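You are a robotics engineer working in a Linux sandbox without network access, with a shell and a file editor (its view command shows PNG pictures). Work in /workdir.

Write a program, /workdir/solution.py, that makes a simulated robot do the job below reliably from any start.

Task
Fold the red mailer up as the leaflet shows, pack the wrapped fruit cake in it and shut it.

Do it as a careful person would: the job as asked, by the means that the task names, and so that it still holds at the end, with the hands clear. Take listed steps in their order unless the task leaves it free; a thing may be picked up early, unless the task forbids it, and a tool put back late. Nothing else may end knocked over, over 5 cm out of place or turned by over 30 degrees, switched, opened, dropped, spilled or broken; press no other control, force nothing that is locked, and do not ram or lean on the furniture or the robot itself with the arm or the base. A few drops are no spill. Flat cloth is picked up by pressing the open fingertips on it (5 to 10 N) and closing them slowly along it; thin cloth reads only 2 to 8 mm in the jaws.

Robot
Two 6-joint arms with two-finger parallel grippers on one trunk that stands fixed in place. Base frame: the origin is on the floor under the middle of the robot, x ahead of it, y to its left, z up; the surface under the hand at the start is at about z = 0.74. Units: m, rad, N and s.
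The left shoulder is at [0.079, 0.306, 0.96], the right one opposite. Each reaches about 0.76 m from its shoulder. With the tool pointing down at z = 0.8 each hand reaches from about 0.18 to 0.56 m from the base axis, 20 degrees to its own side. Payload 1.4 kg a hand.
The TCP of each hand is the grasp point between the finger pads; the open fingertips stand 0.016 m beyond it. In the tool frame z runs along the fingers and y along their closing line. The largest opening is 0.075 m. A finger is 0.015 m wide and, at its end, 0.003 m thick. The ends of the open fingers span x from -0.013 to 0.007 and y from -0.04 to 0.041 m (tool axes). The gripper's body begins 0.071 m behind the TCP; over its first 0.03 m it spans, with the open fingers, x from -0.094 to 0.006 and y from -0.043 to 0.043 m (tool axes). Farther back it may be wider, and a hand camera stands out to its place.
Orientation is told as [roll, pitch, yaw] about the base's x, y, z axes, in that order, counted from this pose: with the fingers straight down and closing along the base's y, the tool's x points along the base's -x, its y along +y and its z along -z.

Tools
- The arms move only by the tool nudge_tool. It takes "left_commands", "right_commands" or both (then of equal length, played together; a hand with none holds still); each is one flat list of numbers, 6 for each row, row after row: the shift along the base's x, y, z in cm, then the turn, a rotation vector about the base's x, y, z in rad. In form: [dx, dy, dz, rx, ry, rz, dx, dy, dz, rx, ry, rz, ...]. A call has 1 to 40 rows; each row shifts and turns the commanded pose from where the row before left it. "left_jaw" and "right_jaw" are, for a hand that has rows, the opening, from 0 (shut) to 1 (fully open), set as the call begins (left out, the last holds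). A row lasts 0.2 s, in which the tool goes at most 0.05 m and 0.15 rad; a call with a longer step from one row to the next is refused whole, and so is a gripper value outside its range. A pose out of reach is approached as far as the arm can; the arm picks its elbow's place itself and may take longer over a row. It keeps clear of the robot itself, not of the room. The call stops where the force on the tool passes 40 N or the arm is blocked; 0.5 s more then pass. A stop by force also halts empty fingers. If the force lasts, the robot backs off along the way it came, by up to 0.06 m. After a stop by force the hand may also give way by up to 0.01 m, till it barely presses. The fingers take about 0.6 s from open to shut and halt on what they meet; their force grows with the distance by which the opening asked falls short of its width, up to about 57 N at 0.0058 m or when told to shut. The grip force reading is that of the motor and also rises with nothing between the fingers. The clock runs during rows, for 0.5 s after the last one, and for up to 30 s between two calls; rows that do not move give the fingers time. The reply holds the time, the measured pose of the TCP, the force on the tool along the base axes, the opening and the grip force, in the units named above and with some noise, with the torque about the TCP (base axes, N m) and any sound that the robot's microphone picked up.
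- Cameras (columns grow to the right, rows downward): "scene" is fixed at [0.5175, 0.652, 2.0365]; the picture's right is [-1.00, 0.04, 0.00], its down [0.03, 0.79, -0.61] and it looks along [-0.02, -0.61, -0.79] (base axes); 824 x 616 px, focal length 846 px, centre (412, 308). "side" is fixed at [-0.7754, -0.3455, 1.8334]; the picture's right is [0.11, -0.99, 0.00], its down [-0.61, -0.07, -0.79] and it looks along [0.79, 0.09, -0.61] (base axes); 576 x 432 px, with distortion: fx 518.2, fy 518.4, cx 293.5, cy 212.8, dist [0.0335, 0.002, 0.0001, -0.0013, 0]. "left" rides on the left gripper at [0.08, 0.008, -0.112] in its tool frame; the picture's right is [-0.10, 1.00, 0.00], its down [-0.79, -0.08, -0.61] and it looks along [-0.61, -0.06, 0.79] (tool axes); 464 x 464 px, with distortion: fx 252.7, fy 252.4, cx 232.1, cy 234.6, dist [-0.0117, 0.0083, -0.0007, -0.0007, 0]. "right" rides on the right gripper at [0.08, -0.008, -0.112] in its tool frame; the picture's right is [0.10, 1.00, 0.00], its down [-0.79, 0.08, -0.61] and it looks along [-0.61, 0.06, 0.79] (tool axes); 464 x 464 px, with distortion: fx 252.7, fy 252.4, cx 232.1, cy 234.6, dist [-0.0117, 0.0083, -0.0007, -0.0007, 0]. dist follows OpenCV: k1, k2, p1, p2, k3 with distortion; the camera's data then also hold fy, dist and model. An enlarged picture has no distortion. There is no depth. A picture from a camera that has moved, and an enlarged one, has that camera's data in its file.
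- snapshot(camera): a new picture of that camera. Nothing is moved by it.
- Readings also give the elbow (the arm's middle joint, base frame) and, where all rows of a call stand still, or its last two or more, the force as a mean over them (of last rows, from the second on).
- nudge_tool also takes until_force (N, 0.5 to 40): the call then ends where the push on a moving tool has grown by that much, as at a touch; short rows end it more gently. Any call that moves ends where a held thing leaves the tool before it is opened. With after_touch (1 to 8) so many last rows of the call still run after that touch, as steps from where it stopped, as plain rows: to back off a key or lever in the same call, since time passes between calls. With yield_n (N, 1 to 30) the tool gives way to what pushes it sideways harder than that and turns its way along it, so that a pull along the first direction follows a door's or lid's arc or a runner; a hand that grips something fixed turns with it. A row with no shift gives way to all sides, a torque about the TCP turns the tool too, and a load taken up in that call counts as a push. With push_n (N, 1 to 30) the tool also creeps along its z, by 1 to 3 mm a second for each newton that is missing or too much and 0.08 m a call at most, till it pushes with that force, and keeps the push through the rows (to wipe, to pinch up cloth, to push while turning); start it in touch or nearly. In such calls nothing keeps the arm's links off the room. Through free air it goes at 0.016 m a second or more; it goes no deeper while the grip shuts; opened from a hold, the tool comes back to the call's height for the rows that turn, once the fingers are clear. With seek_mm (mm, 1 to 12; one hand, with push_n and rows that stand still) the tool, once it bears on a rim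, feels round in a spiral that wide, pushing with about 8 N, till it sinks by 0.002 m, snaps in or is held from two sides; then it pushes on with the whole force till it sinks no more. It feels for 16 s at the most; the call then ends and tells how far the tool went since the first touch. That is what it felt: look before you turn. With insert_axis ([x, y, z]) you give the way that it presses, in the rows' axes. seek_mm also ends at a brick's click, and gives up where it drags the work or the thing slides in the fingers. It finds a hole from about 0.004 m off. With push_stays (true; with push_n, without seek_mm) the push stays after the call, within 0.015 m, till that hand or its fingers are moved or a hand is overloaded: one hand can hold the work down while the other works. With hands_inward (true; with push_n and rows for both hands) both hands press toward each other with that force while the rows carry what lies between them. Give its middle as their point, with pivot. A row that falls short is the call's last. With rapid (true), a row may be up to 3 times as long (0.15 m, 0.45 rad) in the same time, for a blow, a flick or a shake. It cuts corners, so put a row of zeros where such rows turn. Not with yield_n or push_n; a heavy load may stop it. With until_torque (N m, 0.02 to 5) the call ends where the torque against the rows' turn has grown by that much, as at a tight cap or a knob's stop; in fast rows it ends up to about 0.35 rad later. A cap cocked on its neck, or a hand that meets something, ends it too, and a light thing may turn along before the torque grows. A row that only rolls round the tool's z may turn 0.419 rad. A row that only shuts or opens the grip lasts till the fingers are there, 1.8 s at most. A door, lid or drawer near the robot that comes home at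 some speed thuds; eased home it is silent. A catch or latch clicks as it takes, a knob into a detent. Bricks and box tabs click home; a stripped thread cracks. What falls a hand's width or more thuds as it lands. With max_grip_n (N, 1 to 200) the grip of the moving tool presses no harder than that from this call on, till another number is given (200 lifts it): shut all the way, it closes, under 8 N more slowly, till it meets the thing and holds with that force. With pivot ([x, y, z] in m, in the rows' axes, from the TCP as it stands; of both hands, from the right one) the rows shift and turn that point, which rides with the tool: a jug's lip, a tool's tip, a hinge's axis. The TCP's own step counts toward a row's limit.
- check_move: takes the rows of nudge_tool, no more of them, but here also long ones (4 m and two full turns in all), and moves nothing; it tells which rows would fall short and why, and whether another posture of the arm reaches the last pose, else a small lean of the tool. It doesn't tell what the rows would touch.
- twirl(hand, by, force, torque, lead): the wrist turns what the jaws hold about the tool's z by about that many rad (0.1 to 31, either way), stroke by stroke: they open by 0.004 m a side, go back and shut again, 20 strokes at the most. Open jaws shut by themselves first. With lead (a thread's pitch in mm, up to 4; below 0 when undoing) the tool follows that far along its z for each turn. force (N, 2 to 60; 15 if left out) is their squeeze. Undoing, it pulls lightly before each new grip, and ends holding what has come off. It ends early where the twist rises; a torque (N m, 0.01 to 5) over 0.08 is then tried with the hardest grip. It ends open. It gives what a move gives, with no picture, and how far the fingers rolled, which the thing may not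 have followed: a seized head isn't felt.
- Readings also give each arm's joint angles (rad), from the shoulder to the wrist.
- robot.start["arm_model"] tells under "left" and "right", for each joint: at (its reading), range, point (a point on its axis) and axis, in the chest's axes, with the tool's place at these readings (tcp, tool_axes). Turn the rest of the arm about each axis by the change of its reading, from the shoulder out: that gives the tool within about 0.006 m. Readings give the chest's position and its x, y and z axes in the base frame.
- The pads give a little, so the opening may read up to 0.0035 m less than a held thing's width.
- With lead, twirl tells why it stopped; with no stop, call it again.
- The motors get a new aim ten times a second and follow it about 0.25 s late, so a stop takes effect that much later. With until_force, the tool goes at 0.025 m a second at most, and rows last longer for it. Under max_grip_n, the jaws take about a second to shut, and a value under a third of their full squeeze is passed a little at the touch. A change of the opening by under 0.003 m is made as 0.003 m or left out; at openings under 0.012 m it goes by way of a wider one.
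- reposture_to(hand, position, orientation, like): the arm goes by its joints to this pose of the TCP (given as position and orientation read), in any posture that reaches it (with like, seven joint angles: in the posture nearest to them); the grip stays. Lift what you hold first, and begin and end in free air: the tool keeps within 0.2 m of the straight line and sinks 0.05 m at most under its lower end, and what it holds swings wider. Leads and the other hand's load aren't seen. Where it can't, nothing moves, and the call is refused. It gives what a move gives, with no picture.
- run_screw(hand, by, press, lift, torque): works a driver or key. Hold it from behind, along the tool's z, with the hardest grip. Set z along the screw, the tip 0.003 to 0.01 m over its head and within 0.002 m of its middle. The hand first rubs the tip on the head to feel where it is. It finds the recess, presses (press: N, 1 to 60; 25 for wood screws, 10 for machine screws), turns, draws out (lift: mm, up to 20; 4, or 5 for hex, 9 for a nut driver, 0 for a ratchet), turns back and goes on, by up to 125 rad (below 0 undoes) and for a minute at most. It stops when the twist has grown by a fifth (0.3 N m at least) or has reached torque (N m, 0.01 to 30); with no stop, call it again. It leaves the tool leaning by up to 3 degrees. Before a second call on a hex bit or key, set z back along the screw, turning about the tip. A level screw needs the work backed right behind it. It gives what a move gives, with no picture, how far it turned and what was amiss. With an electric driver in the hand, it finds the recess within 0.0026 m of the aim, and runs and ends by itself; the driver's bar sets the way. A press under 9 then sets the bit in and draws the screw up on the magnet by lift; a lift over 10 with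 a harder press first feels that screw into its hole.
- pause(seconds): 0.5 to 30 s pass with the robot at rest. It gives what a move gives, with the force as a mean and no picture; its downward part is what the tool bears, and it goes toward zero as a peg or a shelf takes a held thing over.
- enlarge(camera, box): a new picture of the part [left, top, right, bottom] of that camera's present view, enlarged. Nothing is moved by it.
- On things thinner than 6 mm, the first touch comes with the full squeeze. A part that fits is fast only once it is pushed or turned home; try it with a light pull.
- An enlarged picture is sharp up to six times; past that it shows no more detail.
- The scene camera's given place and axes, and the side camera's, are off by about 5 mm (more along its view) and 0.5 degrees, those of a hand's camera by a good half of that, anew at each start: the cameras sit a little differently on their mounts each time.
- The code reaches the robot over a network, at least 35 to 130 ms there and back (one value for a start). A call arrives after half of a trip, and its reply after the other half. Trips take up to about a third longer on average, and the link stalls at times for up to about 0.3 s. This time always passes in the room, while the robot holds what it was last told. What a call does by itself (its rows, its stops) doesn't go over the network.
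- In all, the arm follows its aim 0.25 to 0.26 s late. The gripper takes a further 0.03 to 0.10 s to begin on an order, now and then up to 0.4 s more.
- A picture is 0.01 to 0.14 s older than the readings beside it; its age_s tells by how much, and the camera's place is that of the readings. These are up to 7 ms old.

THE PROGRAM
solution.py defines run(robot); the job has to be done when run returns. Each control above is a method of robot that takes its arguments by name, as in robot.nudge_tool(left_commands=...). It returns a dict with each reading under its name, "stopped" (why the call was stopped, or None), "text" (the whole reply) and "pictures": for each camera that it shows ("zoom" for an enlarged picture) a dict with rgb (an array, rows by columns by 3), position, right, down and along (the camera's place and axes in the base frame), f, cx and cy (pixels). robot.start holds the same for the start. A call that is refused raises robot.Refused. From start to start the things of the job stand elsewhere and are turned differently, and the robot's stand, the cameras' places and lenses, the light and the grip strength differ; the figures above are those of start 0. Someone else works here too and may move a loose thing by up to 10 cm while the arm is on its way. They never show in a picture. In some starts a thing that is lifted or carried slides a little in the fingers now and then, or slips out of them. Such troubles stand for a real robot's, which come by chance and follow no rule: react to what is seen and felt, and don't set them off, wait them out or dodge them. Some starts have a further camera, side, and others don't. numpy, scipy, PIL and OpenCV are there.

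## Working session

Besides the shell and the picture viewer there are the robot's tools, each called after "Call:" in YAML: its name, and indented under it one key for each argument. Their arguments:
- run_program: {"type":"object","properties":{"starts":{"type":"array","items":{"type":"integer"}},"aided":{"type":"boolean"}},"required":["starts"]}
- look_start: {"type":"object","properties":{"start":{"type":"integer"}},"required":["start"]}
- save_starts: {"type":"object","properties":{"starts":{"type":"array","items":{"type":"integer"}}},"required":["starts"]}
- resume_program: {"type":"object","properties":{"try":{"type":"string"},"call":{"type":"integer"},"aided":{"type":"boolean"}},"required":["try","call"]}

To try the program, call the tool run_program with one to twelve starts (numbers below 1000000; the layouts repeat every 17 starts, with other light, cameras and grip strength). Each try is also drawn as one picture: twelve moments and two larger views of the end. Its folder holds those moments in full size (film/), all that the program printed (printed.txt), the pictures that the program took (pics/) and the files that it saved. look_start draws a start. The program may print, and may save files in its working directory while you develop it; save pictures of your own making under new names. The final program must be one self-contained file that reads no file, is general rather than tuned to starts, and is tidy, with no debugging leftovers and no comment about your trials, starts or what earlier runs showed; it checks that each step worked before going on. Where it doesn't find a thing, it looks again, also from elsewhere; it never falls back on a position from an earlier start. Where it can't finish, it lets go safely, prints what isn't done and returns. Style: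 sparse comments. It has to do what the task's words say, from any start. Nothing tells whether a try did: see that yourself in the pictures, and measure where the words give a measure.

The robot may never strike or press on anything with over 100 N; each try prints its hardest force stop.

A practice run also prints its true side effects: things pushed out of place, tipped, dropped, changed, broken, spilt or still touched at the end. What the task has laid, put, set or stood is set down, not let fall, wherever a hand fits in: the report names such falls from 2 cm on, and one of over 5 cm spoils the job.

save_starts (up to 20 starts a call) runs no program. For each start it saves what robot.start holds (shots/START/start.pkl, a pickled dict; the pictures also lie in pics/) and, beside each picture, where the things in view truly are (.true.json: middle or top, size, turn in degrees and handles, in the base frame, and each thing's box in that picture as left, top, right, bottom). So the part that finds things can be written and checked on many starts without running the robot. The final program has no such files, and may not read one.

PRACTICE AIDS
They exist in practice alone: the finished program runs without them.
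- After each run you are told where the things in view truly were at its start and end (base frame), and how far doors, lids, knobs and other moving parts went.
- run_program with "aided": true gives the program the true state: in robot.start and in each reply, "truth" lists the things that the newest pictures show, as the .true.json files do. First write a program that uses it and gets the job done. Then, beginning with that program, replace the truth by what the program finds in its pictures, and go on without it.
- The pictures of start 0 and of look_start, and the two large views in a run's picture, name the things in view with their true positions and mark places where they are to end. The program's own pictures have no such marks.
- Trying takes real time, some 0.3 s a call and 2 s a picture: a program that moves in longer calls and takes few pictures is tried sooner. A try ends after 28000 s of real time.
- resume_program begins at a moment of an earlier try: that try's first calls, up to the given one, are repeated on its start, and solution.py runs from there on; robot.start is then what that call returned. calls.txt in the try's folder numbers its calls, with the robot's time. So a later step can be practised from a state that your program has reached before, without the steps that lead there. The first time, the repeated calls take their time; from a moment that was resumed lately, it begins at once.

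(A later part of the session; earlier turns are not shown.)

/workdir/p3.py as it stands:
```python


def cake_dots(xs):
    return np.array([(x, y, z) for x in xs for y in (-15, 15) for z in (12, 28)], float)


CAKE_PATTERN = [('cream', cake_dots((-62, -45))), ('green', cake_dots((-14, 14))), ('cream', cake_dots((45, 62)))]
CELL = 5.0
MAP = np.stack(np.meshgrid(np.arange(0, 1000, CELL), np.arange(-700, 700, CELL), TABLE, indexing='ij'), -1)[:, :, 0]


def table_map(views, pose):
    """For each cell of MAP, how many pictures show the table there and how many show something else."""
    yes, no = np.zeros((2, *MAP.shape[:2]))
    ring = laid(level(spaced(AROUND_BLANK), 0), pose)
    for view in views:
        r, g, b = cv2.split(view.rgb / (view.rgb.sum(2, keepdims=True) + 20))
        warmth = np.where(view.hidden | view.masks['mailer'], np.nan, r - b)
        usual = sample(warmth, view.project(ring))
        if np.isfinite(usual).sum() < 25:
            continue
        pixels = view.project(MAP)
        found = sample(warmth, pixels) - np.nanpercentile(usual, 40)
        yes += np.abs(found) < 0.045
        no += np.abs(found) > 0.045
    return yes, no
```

```bash
cd /workdir && ls && cat b.sh && wc -l k1.py f1.py p1.py p2.py p3.py st2.py dev.py dev2.py && cat k1.py
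```

```text
b.sh
cal2.pkl
cal3.pkl
calfit.py
col.py
dev.py
dev2.py
f1.py
fake.py
fing.py
ik.py
k1.py
lay.py
lays.py
lib0.py
lib1.py
mom.py
mont.py
off.py
old
p1.py
p2.py
p3.py
pics
reach.py
rec.py
rect0.py
room.py
runs
s1.py
s2.py
s3.py
s4.py
s5.py
s6.py
s7.py
shots
solution.py
st2.py
start0
stiff.py
stiff2.py
t10.py
t11.py
t12.py
t13.py
t14.py
t15.py
t16.py
t17.py
t3.py
t4.py
t5.py
t6.py
t7.py
t8.py
t9.py
top.py
v
vis0.py
x1.py
x2.py
x3.py
x4.py
cat k1.py st2.py dev.py s1.py p1.py p2.py dev2.py "$@" > solution.py
  295 k1.py
  358 f1.py
  133 p1.py
  154 p2.py
   26 p3.py
    3 st2.py
   51 dev.py
   14 dev2.py
 1034 total
"""Folds the red mailer, packs the fruit cake and shuts the lid.

Hand poses are those of the fingertips, in mm and degrees, in the mailer's frame:
origin on the table under the middle of its floor, x toward the lid, y to the left.
"""
import cv2
import numpy as np
from scipy import ndimage
from scipy.optimize import least_squares
from scipy.spatial.transform import Rotation

LEFT, RIGHT = 1, -1
SIDES = (LEFT, RIGHT)
NAME = {LEFT: 'left', RIGHT: 'right'}
JOINTS = [0, 1, 3, 4, 5, 6]
STIFFNESS = np.array([250, 300, 350, 22, 14, 10.0])
ARM_ERRORS = np.r_[np.radians([3] * 6), 2, 2, 2, np.radians([0.4] * 3), 3, 3, 3, np.radians([0.3] * 3), 0.007]
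STRETCHED = np.array([0, 0, np.pi / 2, 0, np.pi / 2, 0])
DOWN = np.diag([-1.0, 1, -1])
X, Y, Z = np.eye(3)
TIP = 16.0
JAWS = 75.0
TABLE = 740.0
SHIFT = 0.5


class Trouble(Exception):
    pass


def rot(vector):
    return cv2.Rodrigues(np.array(vector, float))[0]


def turn(axis, degrees):
    return rot(np.asarray(axis) * np.radians(degrees))


def rotvec(matrix):
    return Rotation.from_matrix(matrix).as_rotvec()


def heading(degrees):
    return turn(Z, degrees)[:, 0]


def hand(side, boom, lean=0.0, toward=90.0):
    """Tool axes with the camera boom at an azimuth and the hand leaning toward another; mirrored for RIGHT."""
    return turn(heading(side * toward + 90), lean) @ turn(Z, side * boom - 180) @ DOWN


def at(side, x, y, z):
    return np.array([x, side * y, z], float)


def unit(vector):
    return np.asarray(vector, float) / np.linalg.norm(vector)


def push(force, offset):
    """The wrench of a force that the hand exerts at an offset from its fingertips."""
    return np.r_[force, np.cross(np.asarray(offset) / 1000, force)]


def picture_axes(picture):
    return Rotation.from_matrix(np.array([picture[k] for k in ('right', 'down', 'along')]).T).as_matrix()


class Arm:
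    """Kinematics in the base frame (mm), with the joint offsets that the calibration finds."""

    def __init__(self, start, side):
        model, chest = start['arm_model'][NAME[side]], np.array(start['chest position'])
        axes = np.array(model['axis'])[JOINTS]
        self.zero = np.array(model['at'])[JOINTS]
        self.limits = np.array(model['range'])[JOINTS]
        self.points = (np.array(model['point'])[JOINTS] + chest) * 1000
        self.axes = axes / np.linalg.norm(axes, axis=1)[:, None]
        self.tcp = (np.array(model['tcp']) + chest) * 1000
        self.tool = Rotation.from_matrix(np.array(model['tool_axes']).T).as_matrix()
        picture = start['pictures'][NAME[side]]
        self.eye = self.tool.T @ (np.array(picture['position']) * 1000 - self.tcp) - TIP * Z
        self.gaze = self.tool.T @ picture_axes(picture)
        self.tcp, self.tool, self.points, self.axes = self.chain(STRETCHED)
        self.zero = STRETCHED
        self.correct(np.zeros(len(ARM_ERRORS)))

    def correct(self, errors):
        self.errors = errors
        self.offsets, self.shift, tilt, self.mount, twist, (self.depth,) = np.split(errors * ARM_ERRORS, [6, 9, 12, 15, 18])
        self.tilt, self.twist = rot(tilt), rot(twist)

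    def chain(self, q):
        R, t, points, axes = np.eye(3), np.zeros(3), [], []
        for point, axis, angle in zip(self.points, self.axes, q - self.zero):
            point, axis = R @ point + t, R @ axis
            points.append(point)
            axes.append(axis)
            step = rot(axis * angle)
            R, t = step @ R, step @ (t - point) + point
        return R @ self.tcp + t, R @ self.tool, np.array(points), np.array(axes)

    def pose(self, readings):
        """Where the fingertips truly are, and the tool's axes."""
        tcp, R = self.chain(readings + self.offsets)[:2]
        return self.points[0] + self.shift + self.tilt @ (tcp + TIP * R[:, 2] - self.points[0]), self.tilt @ R

    def camera(self, readings):
        tip, R = self.pose(readings)
        return tip + R @ (self.eye + self.mount), R @ self.twist @ self.gaze

    def give(self, q, wrench):
        """How far the soft joints yield while the fingertips exert a wrench."""
        tcp, R, points, axes = self.chain(q)
        return (np.cross(axes, (tcp + TIP * R[:, 2] - points) / 1000) @ wrench[:3] + axes @ wrench[3:]) / STIFFNESS

    def posture(self, tip, R):
        """Joint angles that put the fingertips there, or None."""
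        P, sign = self.points, np.sign(self.axes.sum(1))
        knuckle = np.array([P[4, 0], P[0, 1], P[5, 2]])
        whole = R @ self.tool.T
        wrist = tip - R[:, 2] * TIP - whole @ (self.tcp - knuckle) - P[0]
        swing = np.arctan2(wrist[1], wrist[0])
        pitch, yaw, roll = Rotation.from_matrix(rot(-swing * Z) @ whole).as_euler('YZX')
        upper, fore, last = (complex(v[2], v[0]) for v in (P[2] - P[1], P[3] - P[2], knuckle - P[3]))
        span = complex(wrist[2] + P[0, 2] - P[1, 2], np.hypot(*wrist[:2]) + P[0, 0] - P[1, 0]) - last * np.exp(1j * pitch)
        cosine = (abs(span) ** 2 - abs(upper) ** 2 - abs(fore) ** 2) / (2 * abs(upper) * abs(fore))
        if abs(cosine) > 0.985:
            return None
        elbow = np.arccos(cosine) - np.angle(fore / upper)
        shoulder = np.angle(span / (upper + fore * np.exp(1j * elbow)))
        return sign * [swing, shoulder, elbow, (pitch - shoulder - elbow + np.pi) % (2 * np.pi) - np.pi, yaw, roll] + STRETCHED

    def solve(self, tip, R):
        """The readings at which the fingertips are truly there, or None."""
        q = self.posture(self.points[0] + (tip - self.shift - self.points[0]) @ self.tilt, self.tilt.T @ R)
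        return q - self.offsets if q is not None and self.margin(q - self.offsets) > 0.03 else None

    def joints_of(self, picture):
        R = picture_axes(picture) @ self.gaze.T
        return self.posture(np.array(picture['position']) * 1000 - R @ self.eye, R)

    def margin(self, q):
        return min((q - self.limits[:, 0]).min(), (self.limits[:, 1] - q).min())


def mirrored(points):
    return [(x, -y) for x, y in points]


def symmetric(points):
    return points + mirrored(points)[::-1]


def blank():
    """The panels of the die-cut card: parent, a point of the crease, the crease's axis, outline."""
    panels = {
        'floor': (None, (0, 0), Z, symmetric([(-61.5, 108.2), (61.5, 108.2)])),
        'front': ('floor', (-61.5, 0), Y, symmetric([(-114, 3), (-118, 9), (-124, 10.6), (-124, 105), (-61.5, 105)])),
        'back': ('floor', (61.5, 0), -Y, symmetric([(61.5, 105), (124.6, 105)])),
        'lid': ('back', (124.6, 0), -Y, symmetric([(124.6, 96.6), (243.6, 96.6)])),
        'flap': ('lid', (243.6, 0), -Y, symmetric([(243.6, 91.6), (277, 91.6), (286, 90), (293, 85), (297.5, 78), (299, 70)])),
    }
    ear = [(64.3, 105), (64.3, 157), (68, 161), (106.5, 161), (120.3, 136), (122, 105)]
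    inner = [(58.7, 178), (55.8, 237.5), (44, 237.5), (42, 240.5), (22, 240.5), (20, 237.5)]
    wing = [(127, 96.6), (128, 104), (133, 115), (143, 126), (158, 138), (177, 149.7), (218, 149.7), (236.5, 96.6)]
    for s in SIDES:
        for name, parent, crease, outline in (
                ('front ear', 'front', 105, [(-x, y) for x, y in ear]),
                ('back ear', 'back', 105, ear),
                ('outer', 'floor', 108.2, [(-62.7, 108.2), (-62.7, 171.3), (62.7, 171.3), (62.7, 108.2)]),
                ('rim', ('outer', s), 171.3, [(-58.7, 171.3), (-58.7, 178), (58.7, 178), (58.7, 171.3)]),
                ('inner', ('rim', s), 178, inner + [(-x, y) for x, y in inner[::-1]]),
                ('wing', 'lid', 96.6, wing)):
            panels[name, s] = (parent, (0, s * crease), s * X, outline if s > 0 else mirrored(outline))
    return panels


PANELS = blank()
CARD = 3.0


def placement(panel, angles):
    """Rotation and shift that take a point of the flat card to where the folds have brought it."""
    parent, crease, axis, _ = PANELS[panel]
    if parent is None:
        return np.eye(3), np.zeros(3)
    R, t = placement(parent, angles)
    fold, crease = turn(axis, angles.get(panel, 0)), np.r_[crease, CARD / 2]
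    return R @ fold, R @ (crease - fold @ crease) + t


def on(panel, point, angles):
    R, t = placement(panel, angles)
    return np.asarray(point, float) @ R.T + t


class Hands:
    """Moves both hands along paths given in the mailer's frame."""

    def __init__(self, robot, start):
        self.robot, self.reply, self.clicks = robot, robot.start, 0
        self.angles = dict.fromkeys(PANELS, 0.0)
        self.arms = {s: Arm(start, s) for s in SIDES}
        self.origin, self.axes = np.array([0, 0, 740.0]), np.eye(3)
        self.sync()

    def read(self, side, what):
        return self.reply[f'{NAME[side]}_{what}']

    def joints(self, side):
        return np.array(self.read(side, 'joint angles'))[JOINTS]

    def opening(self, side):
        return self.read(side, 'opening') * 1000

    def tip(self, side):
        tip, R = self.arms[side].pose(self.joints(side))
        return self.axes.T @ (tip - self.origin), self.axes.T @ R

    def sync(self):
        self.sent = {s: (np.array(self.read(s, 'position')) * 1000,
                         Rotation.from_euler('xyz', self.read(s, 'orientation')).as_matrix() @ DOWN) for s in SIDES}
        self.aim = {s: (*self.tip(s), np.zeros(6)) for s in SIDES}

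    def set_frame(self, origin, yaw):
        axes = turn(Z, yaw)
        change, shift = axes.T @ self.axes, axes.T @ (self.origin - origin)
        self.aim = {s: (change @ p + shift, change @ R, np.r_[change @ w[:3], change @ w[3:]])
                    for s, (p, R, w) in self.aim.items()}
        self.origin, self.axes = np.array(origin, float), axes

    def solve(self, side, point, R, slack=0):
        """Joint readings for a pose; with slack, the hand may lean that much toward its shoulder to get there."""
        arm, point = self.arms[side], self.origin + self.axes @ point
        axis = unit(np.cross(point - arm.points[0], Z))
        found = (arm.solve(point, turn(axis, lean) @ self.axes @ R) for lean in range(slack + 1))
        return next((q for q in found if q is not None), None)

    def postures(self, side, start, goal, count):
        """Joint angles along a straight move, or along a move by the joints where that leaves the arm's reach."""
        (p0, R0), (p, R) = start, goal
        spin, shares = rotvec(R @ R0.T), np.arange(count + 1) / count
        angles = [self.solve(side, p0 + f * (p - p0), rot(f * spin) @ R0, 18) for f in shares]
        if angles[-1] is None:
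            raise Trouble(f'the {NAME[side]} hand cannot reach {np.round(p)}')
        if any(q is None for q in angles[1:]):
            first = self.joints(side) if angles[0] is None else angles[0]
            angles = [first + f * (angles[-1] - first) for f in shares]
        return zip(shares[1:], angles[1:])

    def rows(self, side, path, step):
        arm, rows, sent, (p0, R0, w0) = self.arms[side], [], self.sent[side], self.aim[side]
        for p, R, *wrench in path:
            p, R = p0 if p is None else np.array(p, float), R0 if R is None else R
            w = np.r_[wrench[0], 0, 0, 0][:6] if wrench else np.zeros(6)
            count = int(max(np.linalg.norm(p - p0) / step, np.linalg.norm(rotvec(R @ R0.T)) / min(0.13, step / 120),
                            np.linalg.norm((w - w0)[:3]) / 5)) + 1
            for f, q in self.postures(side, (p0, R0), (p, R), count):
                load = ((w0 + f * (w - w0)).reshape(2, 3) @ self.axes.T).ravel()
                new = arm.chain(q + arm.give(q, load))[:2]
                row = np.r_[(new[0] - sent[0]) / 10, rotvec(new[1] @ sent[1].T)]
                parts = int(max(np.linalg.norm(row[:3]) / 4.9, np.linalg.norm(row[3:]) / 0.148)) + 1
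                rows += [(row / parts).tolist()] * parts
                sent = new
            p0, R0, w0 = p, R, w
        return rows, sent, (p0, R0, w0)

    def move(self, paths, step=40, hold=0, jaws=None, force=200, carrying=False):
        """Runs a path of (point, axes[, wrench]) for one hand or both; None keeps the point or axes."""
        plans = {s: self.rows(s, path, step) for s, path in paths.items()}
        count = max(len(plan[0]) for plan in plans.values()) + hold
        options = {} if jaws is None else {'max_grip_n': force, **{f'{NAME[s]}_jaw': jaws / JAWS for s in paths}}
        for s, (_, sent, aim) in plans.items():
            self.sent[s], self.aim[s] = sent, aim
        for first in range(0, count, 40):
            for s, (rows, _, _) in plans.items():
                options[f'{NAME[s]}_commands'] = sum((rows + [[0.0] * 6] * count)[first:min(count, first + 40)], [])
            self.reply, options = self.robot.nudge_tool(**options), {}
            self.clicks += self.reply['text'].count('click')
            if self.reply['stopped'] or 'out of reach' in self.reply['text']:
                aims = dict(self.aim)
                self.sync()
                if 'left the tool' in self.reply['text'] and not carrying:
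                    return self.move({s: [aims[s]] for s in SIDES}, step=10, hold=hold, carrying=True)
                raise Trouble(self.reply['stopped'] or 'an arm fell short of its aim')

    def go(self, side, *path, **options):
        self.move({side: path}, **options)

    def grip(self, side, opening, force=200, hold=4):
        self.go(side, self.aim[side], jaws=opening, force=force, hold=hold)

    def wait(self, seconds):
        self.reply = self.robot.pause(seconds=seconds)
```

```bash
cd /workdir && cat f1.py
```

```text
def sole(R, opening=0.0):
    """How far the lowest corner of the fingertips lies below their middle."""
    return 6 * abs(R[2, 0]) + (opening / 2 + 3) * abs(R[2, 1])


def blend(x, knots, axes):
    """Tool axes part way along a list of them."""
    place = np.interp(x, knots, range(len(knots)))
    i = min(int(place), len(knots) - 2)
    return rot((place - i) * rotvec(axes[i + 1] @ axes[i].T)) @ axes[i]


def normal(panel, angles):
    return placement(panel, angles)[0][:, 2]


def press(rig, side, point, R, force):
    """Comes down on the card with shut fingers and keeps leaning on it."""
    point = point + sole(R) * Z
    rig.go(side, (point + 12 * Z, R))
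    rig.go(side, (point + 2 * Z, R), (point - force / 7 * Z, R, -force * Z), step=5, hold=1, tag='press')


def release(rig, side, height=110):
    point, R, _ = rig.aim[side]
    rig.go(side, (point + 5 * Z, R), (point + 18 * Z, R), (np.r_[point[:2], height], R))


def hold_flat(rig, side):
    R = hand(side, 170, 8)
    rig.go(side, (at(side, 0, 205, 100), R), jaws=0)
    press(rig, side, at(side, 0, 205, CARD), R, 22)


def inside(side):
    return hand(side, 180, 24, 180)


def hold_floor(rig, side):
    R = inside(side)
    rig.go(side, (at(side, -45, 130, 170), R), (at(side, -35, 62, 110), R), (at(side, -22, 62, 45), R), jaws=0)
    press(rig, side, at(side, -10, 62, CARD), R, 12)


def leave_floor(rig, side):
    point, R, _ = rig.aim[side]
    rig.go(side, (point + 5 * Z, R), (point + (-10, 0, 45), R), (point + (-25, 0, 110), R), (at(side, -45, 130, 170), R))


def hold_rim(rig, side):
    R = hand(side, 180, 34, 100)
    rig.go(side, (at(side, -30, 190, 170), R), (at(side, -20, 150, 130), R), (at(side, 0, 112, 90), R), jaws=0)
    press(rig, side, at(side, 0, 105, 66.5), R, 24)


def leave_rim(rig, side):
    point, R, _ = rig.aim[side]
    rig.go(side, (point + 5 * Z, R), (at(side, 0, 112, 90), R), (at(side, -20, 150, 130), R), (at(side, -30, 190, 170), R))


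def take_front(rig, side, y, lean=0, force=35):
    """Grips the standing front wall by its faces."""
    R = turn(Y, rig.angles['front'] - 90) @ hand(side, 90, lean)
    grip, above = (on('front', at(side, -61.5 - reach, y, 1.5), rig.angles) for reach in (24, 85))
    rig.go(side, (above + 50 * Z, R), (above, R), jaws=32)
    rig.go(side, (grip, R), hold=1)
    rig.grip(side, 0, force)
    if not 0.5 < rig.opening(side) < 6:
        raise Trouble('the front wall is not in the fingers')
    return grip, R


def let_go(rig, side):
    point, R, _ = rig.aim[side]
    rig.go(side, (point, R))
    rig.grip(side, 28)
    rig.go(side, (point - 75 * R[:, 2], R), tag='let go')


def on_front(side, angle, force=4.2):
    """A fingertip on the free edge of the front wall, later on its outside."""
    angles = {'front': angle}
    along, _, square = placement('front', angles)[0].T
    if angle < 90:
        point = on('front', at(side, -124, 78, 0), angles) - (np.interp(angle, [30, 70], [-1, 4]), 0, np.interp(angle, [30, 70], [20, 14]))
    else:
        point = on('front', at(side, -112, 78, -4), angles)
    R = turn(Y, np.interp(angle, [30, 70], [-20, 0])) @ hand(side, 90, 25)
    return point, R, force * (square + along * np.interp(angle, [15, 70], [1.8, 0]))


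def fold_front_wall(rig, side, top):
    """Lifts the wall by the corner that juts over the table's edge, and bends it far past upright."""
    first = max(rig.angles['front'], 0)
    start, R, _ = on_front(side, first, 0)
    holding = hand(-side, 180, 25)
    rig.move({-side: [(at(side, 20, 15, 70), holding)], side: [(at(side, -135, 88, 100), R)]}, jaws=0)
    press(rig, -side, at(side, 20, 15, CARD), holding, 22)
    rig.go(side, (start + at(side, -14, 6, 40), R))
    rig.go(side, (start + at(side, -12, 6, 0), R), (start, R, (7 if first < 20 else 1) * X), step=10, hold=1, tag='edge')
    angles = np.r_[np.linspace(3, 60, 16), np.linspace(70, top, 12)]
    rig.go(side, *[on_front(side, a, np.interp(a, [120, 156], [4.2, 7.5])) for a in angles if a > first], tag='arc')
    rig.wait(10)
    rig.go(side, *[on_front(side, a, f) for a, f in ((148, 3), (140, 2), (125, 1.5), (110, 1), (95, 0), (80, 0))], tag='off')
    rig.move({s: [(rig.aim[s][0] + 5 * Z, None), (np.r_[rig.aim[s][0][:2], 110], None)] for s in SIDES}, tag='front done')


def behind_lid(side, angle, moment=1.0, x=None):
    """A fingertip on the outside of the lid, bending the back wall to this angle."""
    x = x or np.interp(angle, [20, 80, 95, 112], [280, 262, 258, 232])
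    angles = {'back': angle, 'lid': min(moment, 1) * np.interp(x, [124, 260], [0, 11])}
    point = on('lid', at(side, x, 55, np.interp(angle, [20, 80, 112], [-20, -14, -3])), angles)
    axes = [hand(side, *way) for way in ((218, 56, 133), (160, 50, 115), (105, 14, 70), (120, 10, 150))]
    return point, blend(angle, [50, 90, 115, 145], axes), moment * 270 / (x - 61.5) * normal('lid', angles)


def beside_lid(side, angle, y=175):
    point, R, _ = behind_lid(side, angle, 0)
    return at(side, point[0], y, point[2]), R


def lift_back_wall(rig, side):
    """One hand tips the card by its front wall so that the other gets under the lid and lifts it."""
    under = behind_lid(side, 0)[1]
    rig.go(side, (at(side, 100, 170, 130), hand(side, 180, 40, 133)), (at(side, 275, 125, 70), under), (at(side, 275, 125, 16), under), jaws=0)
    grip, R = take_front(rig, -side, 45)
    pivot, roll = at(-side, 0, 238, 0), turn(X, side * 7)
    rig.go(-side, (pivot + roll @ (grip - pivot), roll @ R), hold=2, tag='tilt')
    rig.go(side, (at(side, 280, 68, 16), under), step=25, tag='under')
    rig.go(-side, (grip, R), step=10, tag='lowered')
    R, foot = turn(Y, 4) @ hand(-side, 90), at(-side, -64, 45, 2)
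    rig.go(-side, (foot + 12 * Z, R), jaws=62)
    rig.go(-side, (foot + 5 * Z, R), (foot, R, push(-22 * Z, 32 * X)), step=5, hold=1, tag='pinned')
    rig.go(side, *[behind_lid(side, a) for a in np.linspace(10, 95, 12)], tag='arc')
    rig.wait(3)
    rig.go(side, *[behind_lid(side, a, f) for a, f in ((85, 0.8), (70, 0.4), (55, 0), (33, 0))], beside_lid(side, 33), tag='back')
    release(rig, -side)


def crease_back_wall(rig, side, top):
    start = min(rig.angles['back'] - 6, 75)
    hold_flat(rig, -side)
    rig.go(side, (at(side, 60, 215, 190), hand(side, 170, 40, 120)), beside_lid(side, start), jaws=0)
    rig.go(side, behind_lid(side, start, 0), tag='under')
    rig.go(side, *[behind_lid(side, a, np.interp(a, [start, 100], [0, 1])) for a in np.linspace(start, 122, 10)], tag='arc')
    slide = [behind_lid(side, 122, 0.8, x) for x in (200, 170, 140, 113)]
    rig.go(side, *slide, step=15, tag='slid')
    rig.go(side, *[behind_lid(side, a, np.interp(a, [122, 156], [0.9, 1.45]), 113) for a in np.linspace(126, top, 6)], tag='pressed')
    rig.wait(10)
    rig.go(side, *[behind_lid(side, a, 0.6, 113) for a in (top - 8, 136, 128)], *slide[::-1],
           *[behind_lid(side, a, np.interp(a, [90, 140], [0, 1])) for a in (122, 114, 106, 100, 94, 88, 82, 78)], tag='off')
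    rig.go(side, beside_lid(side, 78, 190))
    release(rig, -side)


def on_ear(side, wall, angles, angle, moment=1.0):
    """A fingertip on the outside of an ear, bending it to this angle."""
    ear = (f'{wall} ear', side)
    angles = {**angles, ear: angle}
    if wall == 'back':
        R = blend(angle, [0, 70, 140], [hand(side, 200, 54, 108), hand(side, 208, 54, 118), hand(side, 222, 54, 138)])
        x = 61.5 + np.interp(angle, [30, 100], [26, 32])
    else:
        R, x = hand(side, 242, 12, 125), -95.5
    return on(ear, at(side, x, 141, -4), angles), R, moment * 2.1 * normal(ear, angles)


def fold_ear(rig, side, wall, top=150):
    start, R, _ = on_ear(side, wall, rig.angles, 0, 0)
    room = 20 + 0.8 * max(0, -rig.angles[f'{wall} ear', side])
    if wall == 'back':
        start = start + room * X
        way = [at(side, 30, 195, 110), at(side, start[0], 178, 70), at(side, start[0], 160, 35), start]
    else:
        start = start - (room + 8) * X
        way = [np.r_[start[:2], 100], start]
    rig.go(side, *[(point, R) for point in way], jaws=0, tag='at ear')
    rig.go(side, *[on_ear(side, wall, rig.angles, a, np.interp(a, [-10, 10], [0, 1])) for a in np.linspace(-10, top, 12)], tag='ear')
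    rig.wait(6)
    path = [on_ear(side, wall, rig.angles, a, np.interp(a, [85, top], [0, 1])) for a in np.linspace(top - 10, 70, 6)]
    point, R, _ = path[-1]
    rig.go(side, *path, (point - 75 * R[:, 2], R), tag='off')


def fold_ears(rig, side, edge_side):
    """The side panel that juts over the table's edge is never pressed."""
    if side == edge_side:
        hold_flat(rig, -side)
    else:
        hold_floor(rig, -side)
    for wall in ('back', 'front'):
        if rig.angles[f'{wall} ear', side] < 50:
            fold_ear(rig, side, wall)
    (release if side == edge_side else leave_floor)(rig, -side)


def square_walls(rig, side, extra):
    """Pushes the walls upright again where folding the ears has opened them."""
    hold_flat(rig, -side)
    if rig.angles['front'] < 86:
        R = hand(side, 100, 15, 160)
        low, high = (on('front', at(side, -104, 80, -6), {'front': a}) for a in (50, 95 + extra))
        rig.go(side, (np.r_[low[:2], 100], R), (low, R), jaws=0)
        rig.go(side, (high, R, 2 * X), hold=12, step=15, tag='squared')
        rig.go(side, (low, R), (np.r_[low[:2], 110], R))
    if rig.angles['back'] < 86:
        start = min(rig.angles['back'] - 8, 70)
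        rig.go(side, (at(side, 0, 210, 170), hand(side, 170, 40, 120)), beside_lid(side, start), behind_lid(side, start, 0), jaws=0, tag='behind')
        rig.go(side, *[behind_lid(side, a, 0.3) for a in (72, 84, 97 + extra)], hold=12, tag='squared')
        rig.go(side, behind_lid(side, 85, 0), step=8)
        rig.go(side, behind_lid(side, 72, 0), beside_lid(side, 72, 190), tag='off')
    release(rig, -side)


def crease_side(rig, side, top=64):
    """Rolls the mailer over the foot of a side wall, so that the table bends that wall up."""
    grip, R = take_front(rig, side, 68, -12, 200)
    hinge, foot, upright = at(side, 0, 108.2, 0), np.array([-61.5, 0, 1.5]), turn(Y, 90 - rig.angles['front'])
    grip, R = foot + upright @ (grip - foot), upright @ R

    def rolled(angle, moment):
        roll = turn(X, -side * angle)
        point = hinge + roll @ (grip - hinge)
        return point, roll @ R, np.r_[0, 0, -4, push(-4 * Z, hinge - point)[3] - side * 0.17 * moment, 0, 0]

    rig.go(side, rolled(0, 0), tag='upright')
    rig.go(side, *[rolled(a, 1) for a in np.linspace(8, top, 8)], tag='rolled')
    rig.wait(8)
    rig.go(side, *[rolled(a, a > 40) for a in np.linspace(top - 8, 0, 8)], (grip, R), tag='back')
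    let_go(rig, side)


def over_wall(side):
    """The inner fingertip's way up a side panel and over the wall's top, with the force it needs."""
    for a in (25, 35, 47, 60, 75, 88):
        c, s, _ = heading(a)
        yield at(side, -8, 108 + 125 * c + np.interp(a, [25, 35, 60], [14, 0, 4]), 125 * s - 20), 1.3 * (a > 30) * at(side, 0, -1, c)
    for a in (0, 20, 40, 60, 80, 100, 115):
        c, s, _ = heading(a)
        yield at(side, -8, 106 - 41 * s + 3 * c, 66 + 41 * c + 3 * s), 3.7 * at(side, 0, -c, -s)


def roll_side(rig, side):
    """Raises a side wall, rolls its inner wall over the ears and presses the tabs home; tells whether they clicked."""
    hold_floor(rig, -side)
    R, half, path = inside(side), at(side, 0, 25.5, 0), []
    for i, (point, force) in enumerate(over_wall(side)):
        lean = turn(X, -side * np.interp(i, [2, 6], [25, 0]))
        path.append((point + lean @ half, lean @ R, push(force, -lean @ half)))
    rig.go(side, (np.r_[path[0][0][:2], 150], path[0][1]), path[0], jaws=48, tag='outside')
    rig.go(side, *path[1:], step=20, tag='roll')
    for opening, z in ((44, 35), (37, 22), (29, 17)):
        rig.go(side, (at(side, -8, 110.5 - opening / 2, z), R), jaws=opening, tag='close')
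    rig.go(-side, (rig.aim[-side][0] + 14 * Z, None))
    rig.go(side, (at(side, -8, 104, 19), R), jaws=0, force=55, hold=4, tag='squeeze')
    rig.go(side, (at(side, -8, 105, 19), R), jaws=0, force=5, hold=3, tag='ease')
    rig.go(side, (at(side, -8, 105, 11), R, -6 * Z), step=2, hold=2, tag='slide')
    rig.go(side, (at(side, -8, 105, 12), R), (at(side, -8, 105, 90), R), jaws=26, tag='up')
    rig.go(side, (at(side, -3, 102.5, 80), R), jaws=0, hold=2)
    rig.go(side, (at(side, -3, 102.5, 69), R), (at(side, -3, 102.5, 67), R, -11 * Z), step=5, hold=2, tag='click')
    rig.go(side, (at(side, -3, 102.5, 72), R), (at(side, -25, 102.5, 120), R), (at(side, -45, 150, 170), R), tag='off')
    leave_floor(rig, -side)


def on_wing(side, angles, angle, moment=1.0):
    """A fingertip on the outside of a lid wing, bending it to this angle."""
    wing = ('wing', side)
    angles = {**angles, wing: angle, 'lid': angles['lid'] + 8 * moment * heading(angle)[0]}
    R = blend(angle, [0, 70], [hand(side, 228, 42, 122), hand(side, 232, 34, 122)])
    return on(wing, at(side, 180, 139, -5), angles), R, moment * 3.5 * normal(wing, angles)


def fold_wing(rig, side, top):
    grip, held = take_front(rig, -side, 45, 25)
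    rig.go(-side, (grip, held, -8 * Z), tag='holding')
    start, R, _ = on_wing(side, rig.angles, 0, 0)
    rig.go(side, (at(side, 10, 190, 140), R), (at(side, start[0] + 10, 172, 122), R), (start + 11 * X, R), jaws=0, tag='at wing')
    rig.go(side, *[on_wing(side, rig.angles, a, min(1, a / 12)) for a in np.linspace(0, top, 12)], tag='wing')
    rig.wait(8)
    path = [on_wing(side, rig.angles, a, np.interp(a, [85, top], [0, 1])) for a in np.linspace(top - 10, 70, 6)]
    rig.go(side, *path, (at(side, -20, 190, 150), None), tag='off')
    let_go(rig, -side)


def on_flap_edge(side, lid, flap, strain=0.0):
    """The tuck flap's free edge between the fingers."""
    angles = {'back': 90, 'lid': lid, 'flap': flap}
    into, across = -at(side, *heading(18)), -side * Z
    R = placement('flap', angles)[0] @ np.c_[np.cross(across, into), across, into]
    return on('flap', at(side, 268, 55, 1.5), angles), R, strain * np.r_[-3.6 * normal('lid', angles), -0.2 * Y]


def crease_flap(rig, side, top):
    hold_rim(rig, -side)
    grip, R, _ = on_flap_edge(side, rig.angles['lid'], max(rig.angles['flap'], 20))
    rig.go(side, (at(side, -20, 130, 250), R), (grip - 45 * R[:, 2], R), jaws=64, tag='over flap')
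    rig.go(side, (grip, R), hold=1)
    rig.grip(side, 0, 35)
    if not 0.5 < rig.opening(side) < 8:
        raise Trouble('the tuck flap is not in the fingers')
    rig.go(side, *[on_flap_edge(side, *way) for way in ((-5, 50, 0.6), (-12, 75, 1), (-24, 95, 1), (-36, top, 1))], hold=2, tag='creased')
    rig.wait(5)
    back = ((-27, 100, 0.6), (-15, 80, 0.2), (0, 62, -0.3), (12, 60, -0.3), (0, 60, 0))
    rig.go(side, *[on_flap_edge(side, *way) for way in back], step=20, tag='relaxed')
    rig.grip(side, 50)
    grip, R, _ = rig.aim[side]
    rig.go(side, (grip - 55 * R[:, 2], R), tag='let go')
    leave_rim(rig, -side)


def on_lid(side, angle, moment=1.0):
    """A fingertip on the outside of the lid."""
    angles = {'back': 90, 'lid': angle}
    point = on('lid', at(side, 226, -15, np.interp(angle, [0, 30], [-15, -4.5])), angles)
    return point, hand(side, 90, 32, 130), moment * 2.8 * normal('lid', angles)


def crease_lid(rig, side):
    hold_rim(rig, -side)
    first = rig.angles['lid'] - 5
    start, R, _ = on_lid(side, first, 0)
    rig.go(side, (at(side, 20, 20, 255), R), (np.r_[start[:2] - (10, 0), 228], R), (start, R), jaws=0, tag='behind')
    rig.go(side, *[on_lid(side, a, np.clip(a / 10, 0, 1)) for a in np.linspace(first + 5, 85, 14)], step=25, tag='lid')
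    rig.wait(8)
    rig.go(side, *[on_lid(side, a, 0) for a in (75, 60, 45, 35)], step=15, tag='eased')
    rig.go(side, (rig.aim[side][0] + 50 * Z, None))
    leave_rim(rig, -side)


def on_flap(side, lid, flap, strain=0.85, reach=31):
    """A fingertip on the outside of the tuck flap, with the force that holds flap and lid at these angles."""
    angles = {'back': 90, 'lid': lid, 'flap': flap}
    along, _, square = placement('flap', angles)[0].T
    bend = 5 * (flap - 57) / reach
    pull = (7 * (lid - 46) - bend * (reach + 119 * heading(flap)[0])) / 119
    return on('flap', at(side, 243.6 + reach, -15, -4.5), angles), hand(side, 90, 32, 130), strain * (bend * square + pull * along)


def tuck_flap(rig, side):
    """Bends the flap in behind the front wall, then presses the lid down."""
    hold_rim(rig, -side)
    start, R, _ = on_flap(side, rig.angles['lid'], rig.angles['flap'], 0)
    rig.go(side, (start + at(side, -8, 40, 80), R), (start + (-8, 0, 30), R), (start + (-4, 0, 10), R), jaws=0)
    rig.go(side, (start, R), step=15, tag='on flap')
    spot, held, down = rig.aim[-side]
    for way in ((60, 70), (64, 80), (61, 90), (57, 100), (57, 108), (64, 108), (72, 105)):
        point, R, force = on_flap(side, *way)
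        rig.move({side: [(point, R, force)], -side: [(spot, held, down[:3] - 0.5 * force[0] * X)]}, step=6, hold=1, tag=str(way))
    rig.move({side: [(point + (-3, 0, 0), R), (point + (-16, 0, 6), R)], -side: [(spot, held, down)]}, step=5, tag='eased')
    rig.go(side, ((-75, 0, 135), R), tag='off')
    rig.go(side, ((-35, 0, 135), R), ((-45, 0, 74), R, -2 * Z), step=10, tag='down')
    leave_rim(rig, -side)
    rig.go(side, ((-48, 0, 69), R, -8 * Z), step=5, tag='shut')
    rig.wait(10)
    rig.go(side, ((-48, 0, 74), R), ((-48, 0, 87), R), step=2, tag='eased')
    rig.go(side, (at(side, -70, 60, 160), R), tag='up')
```

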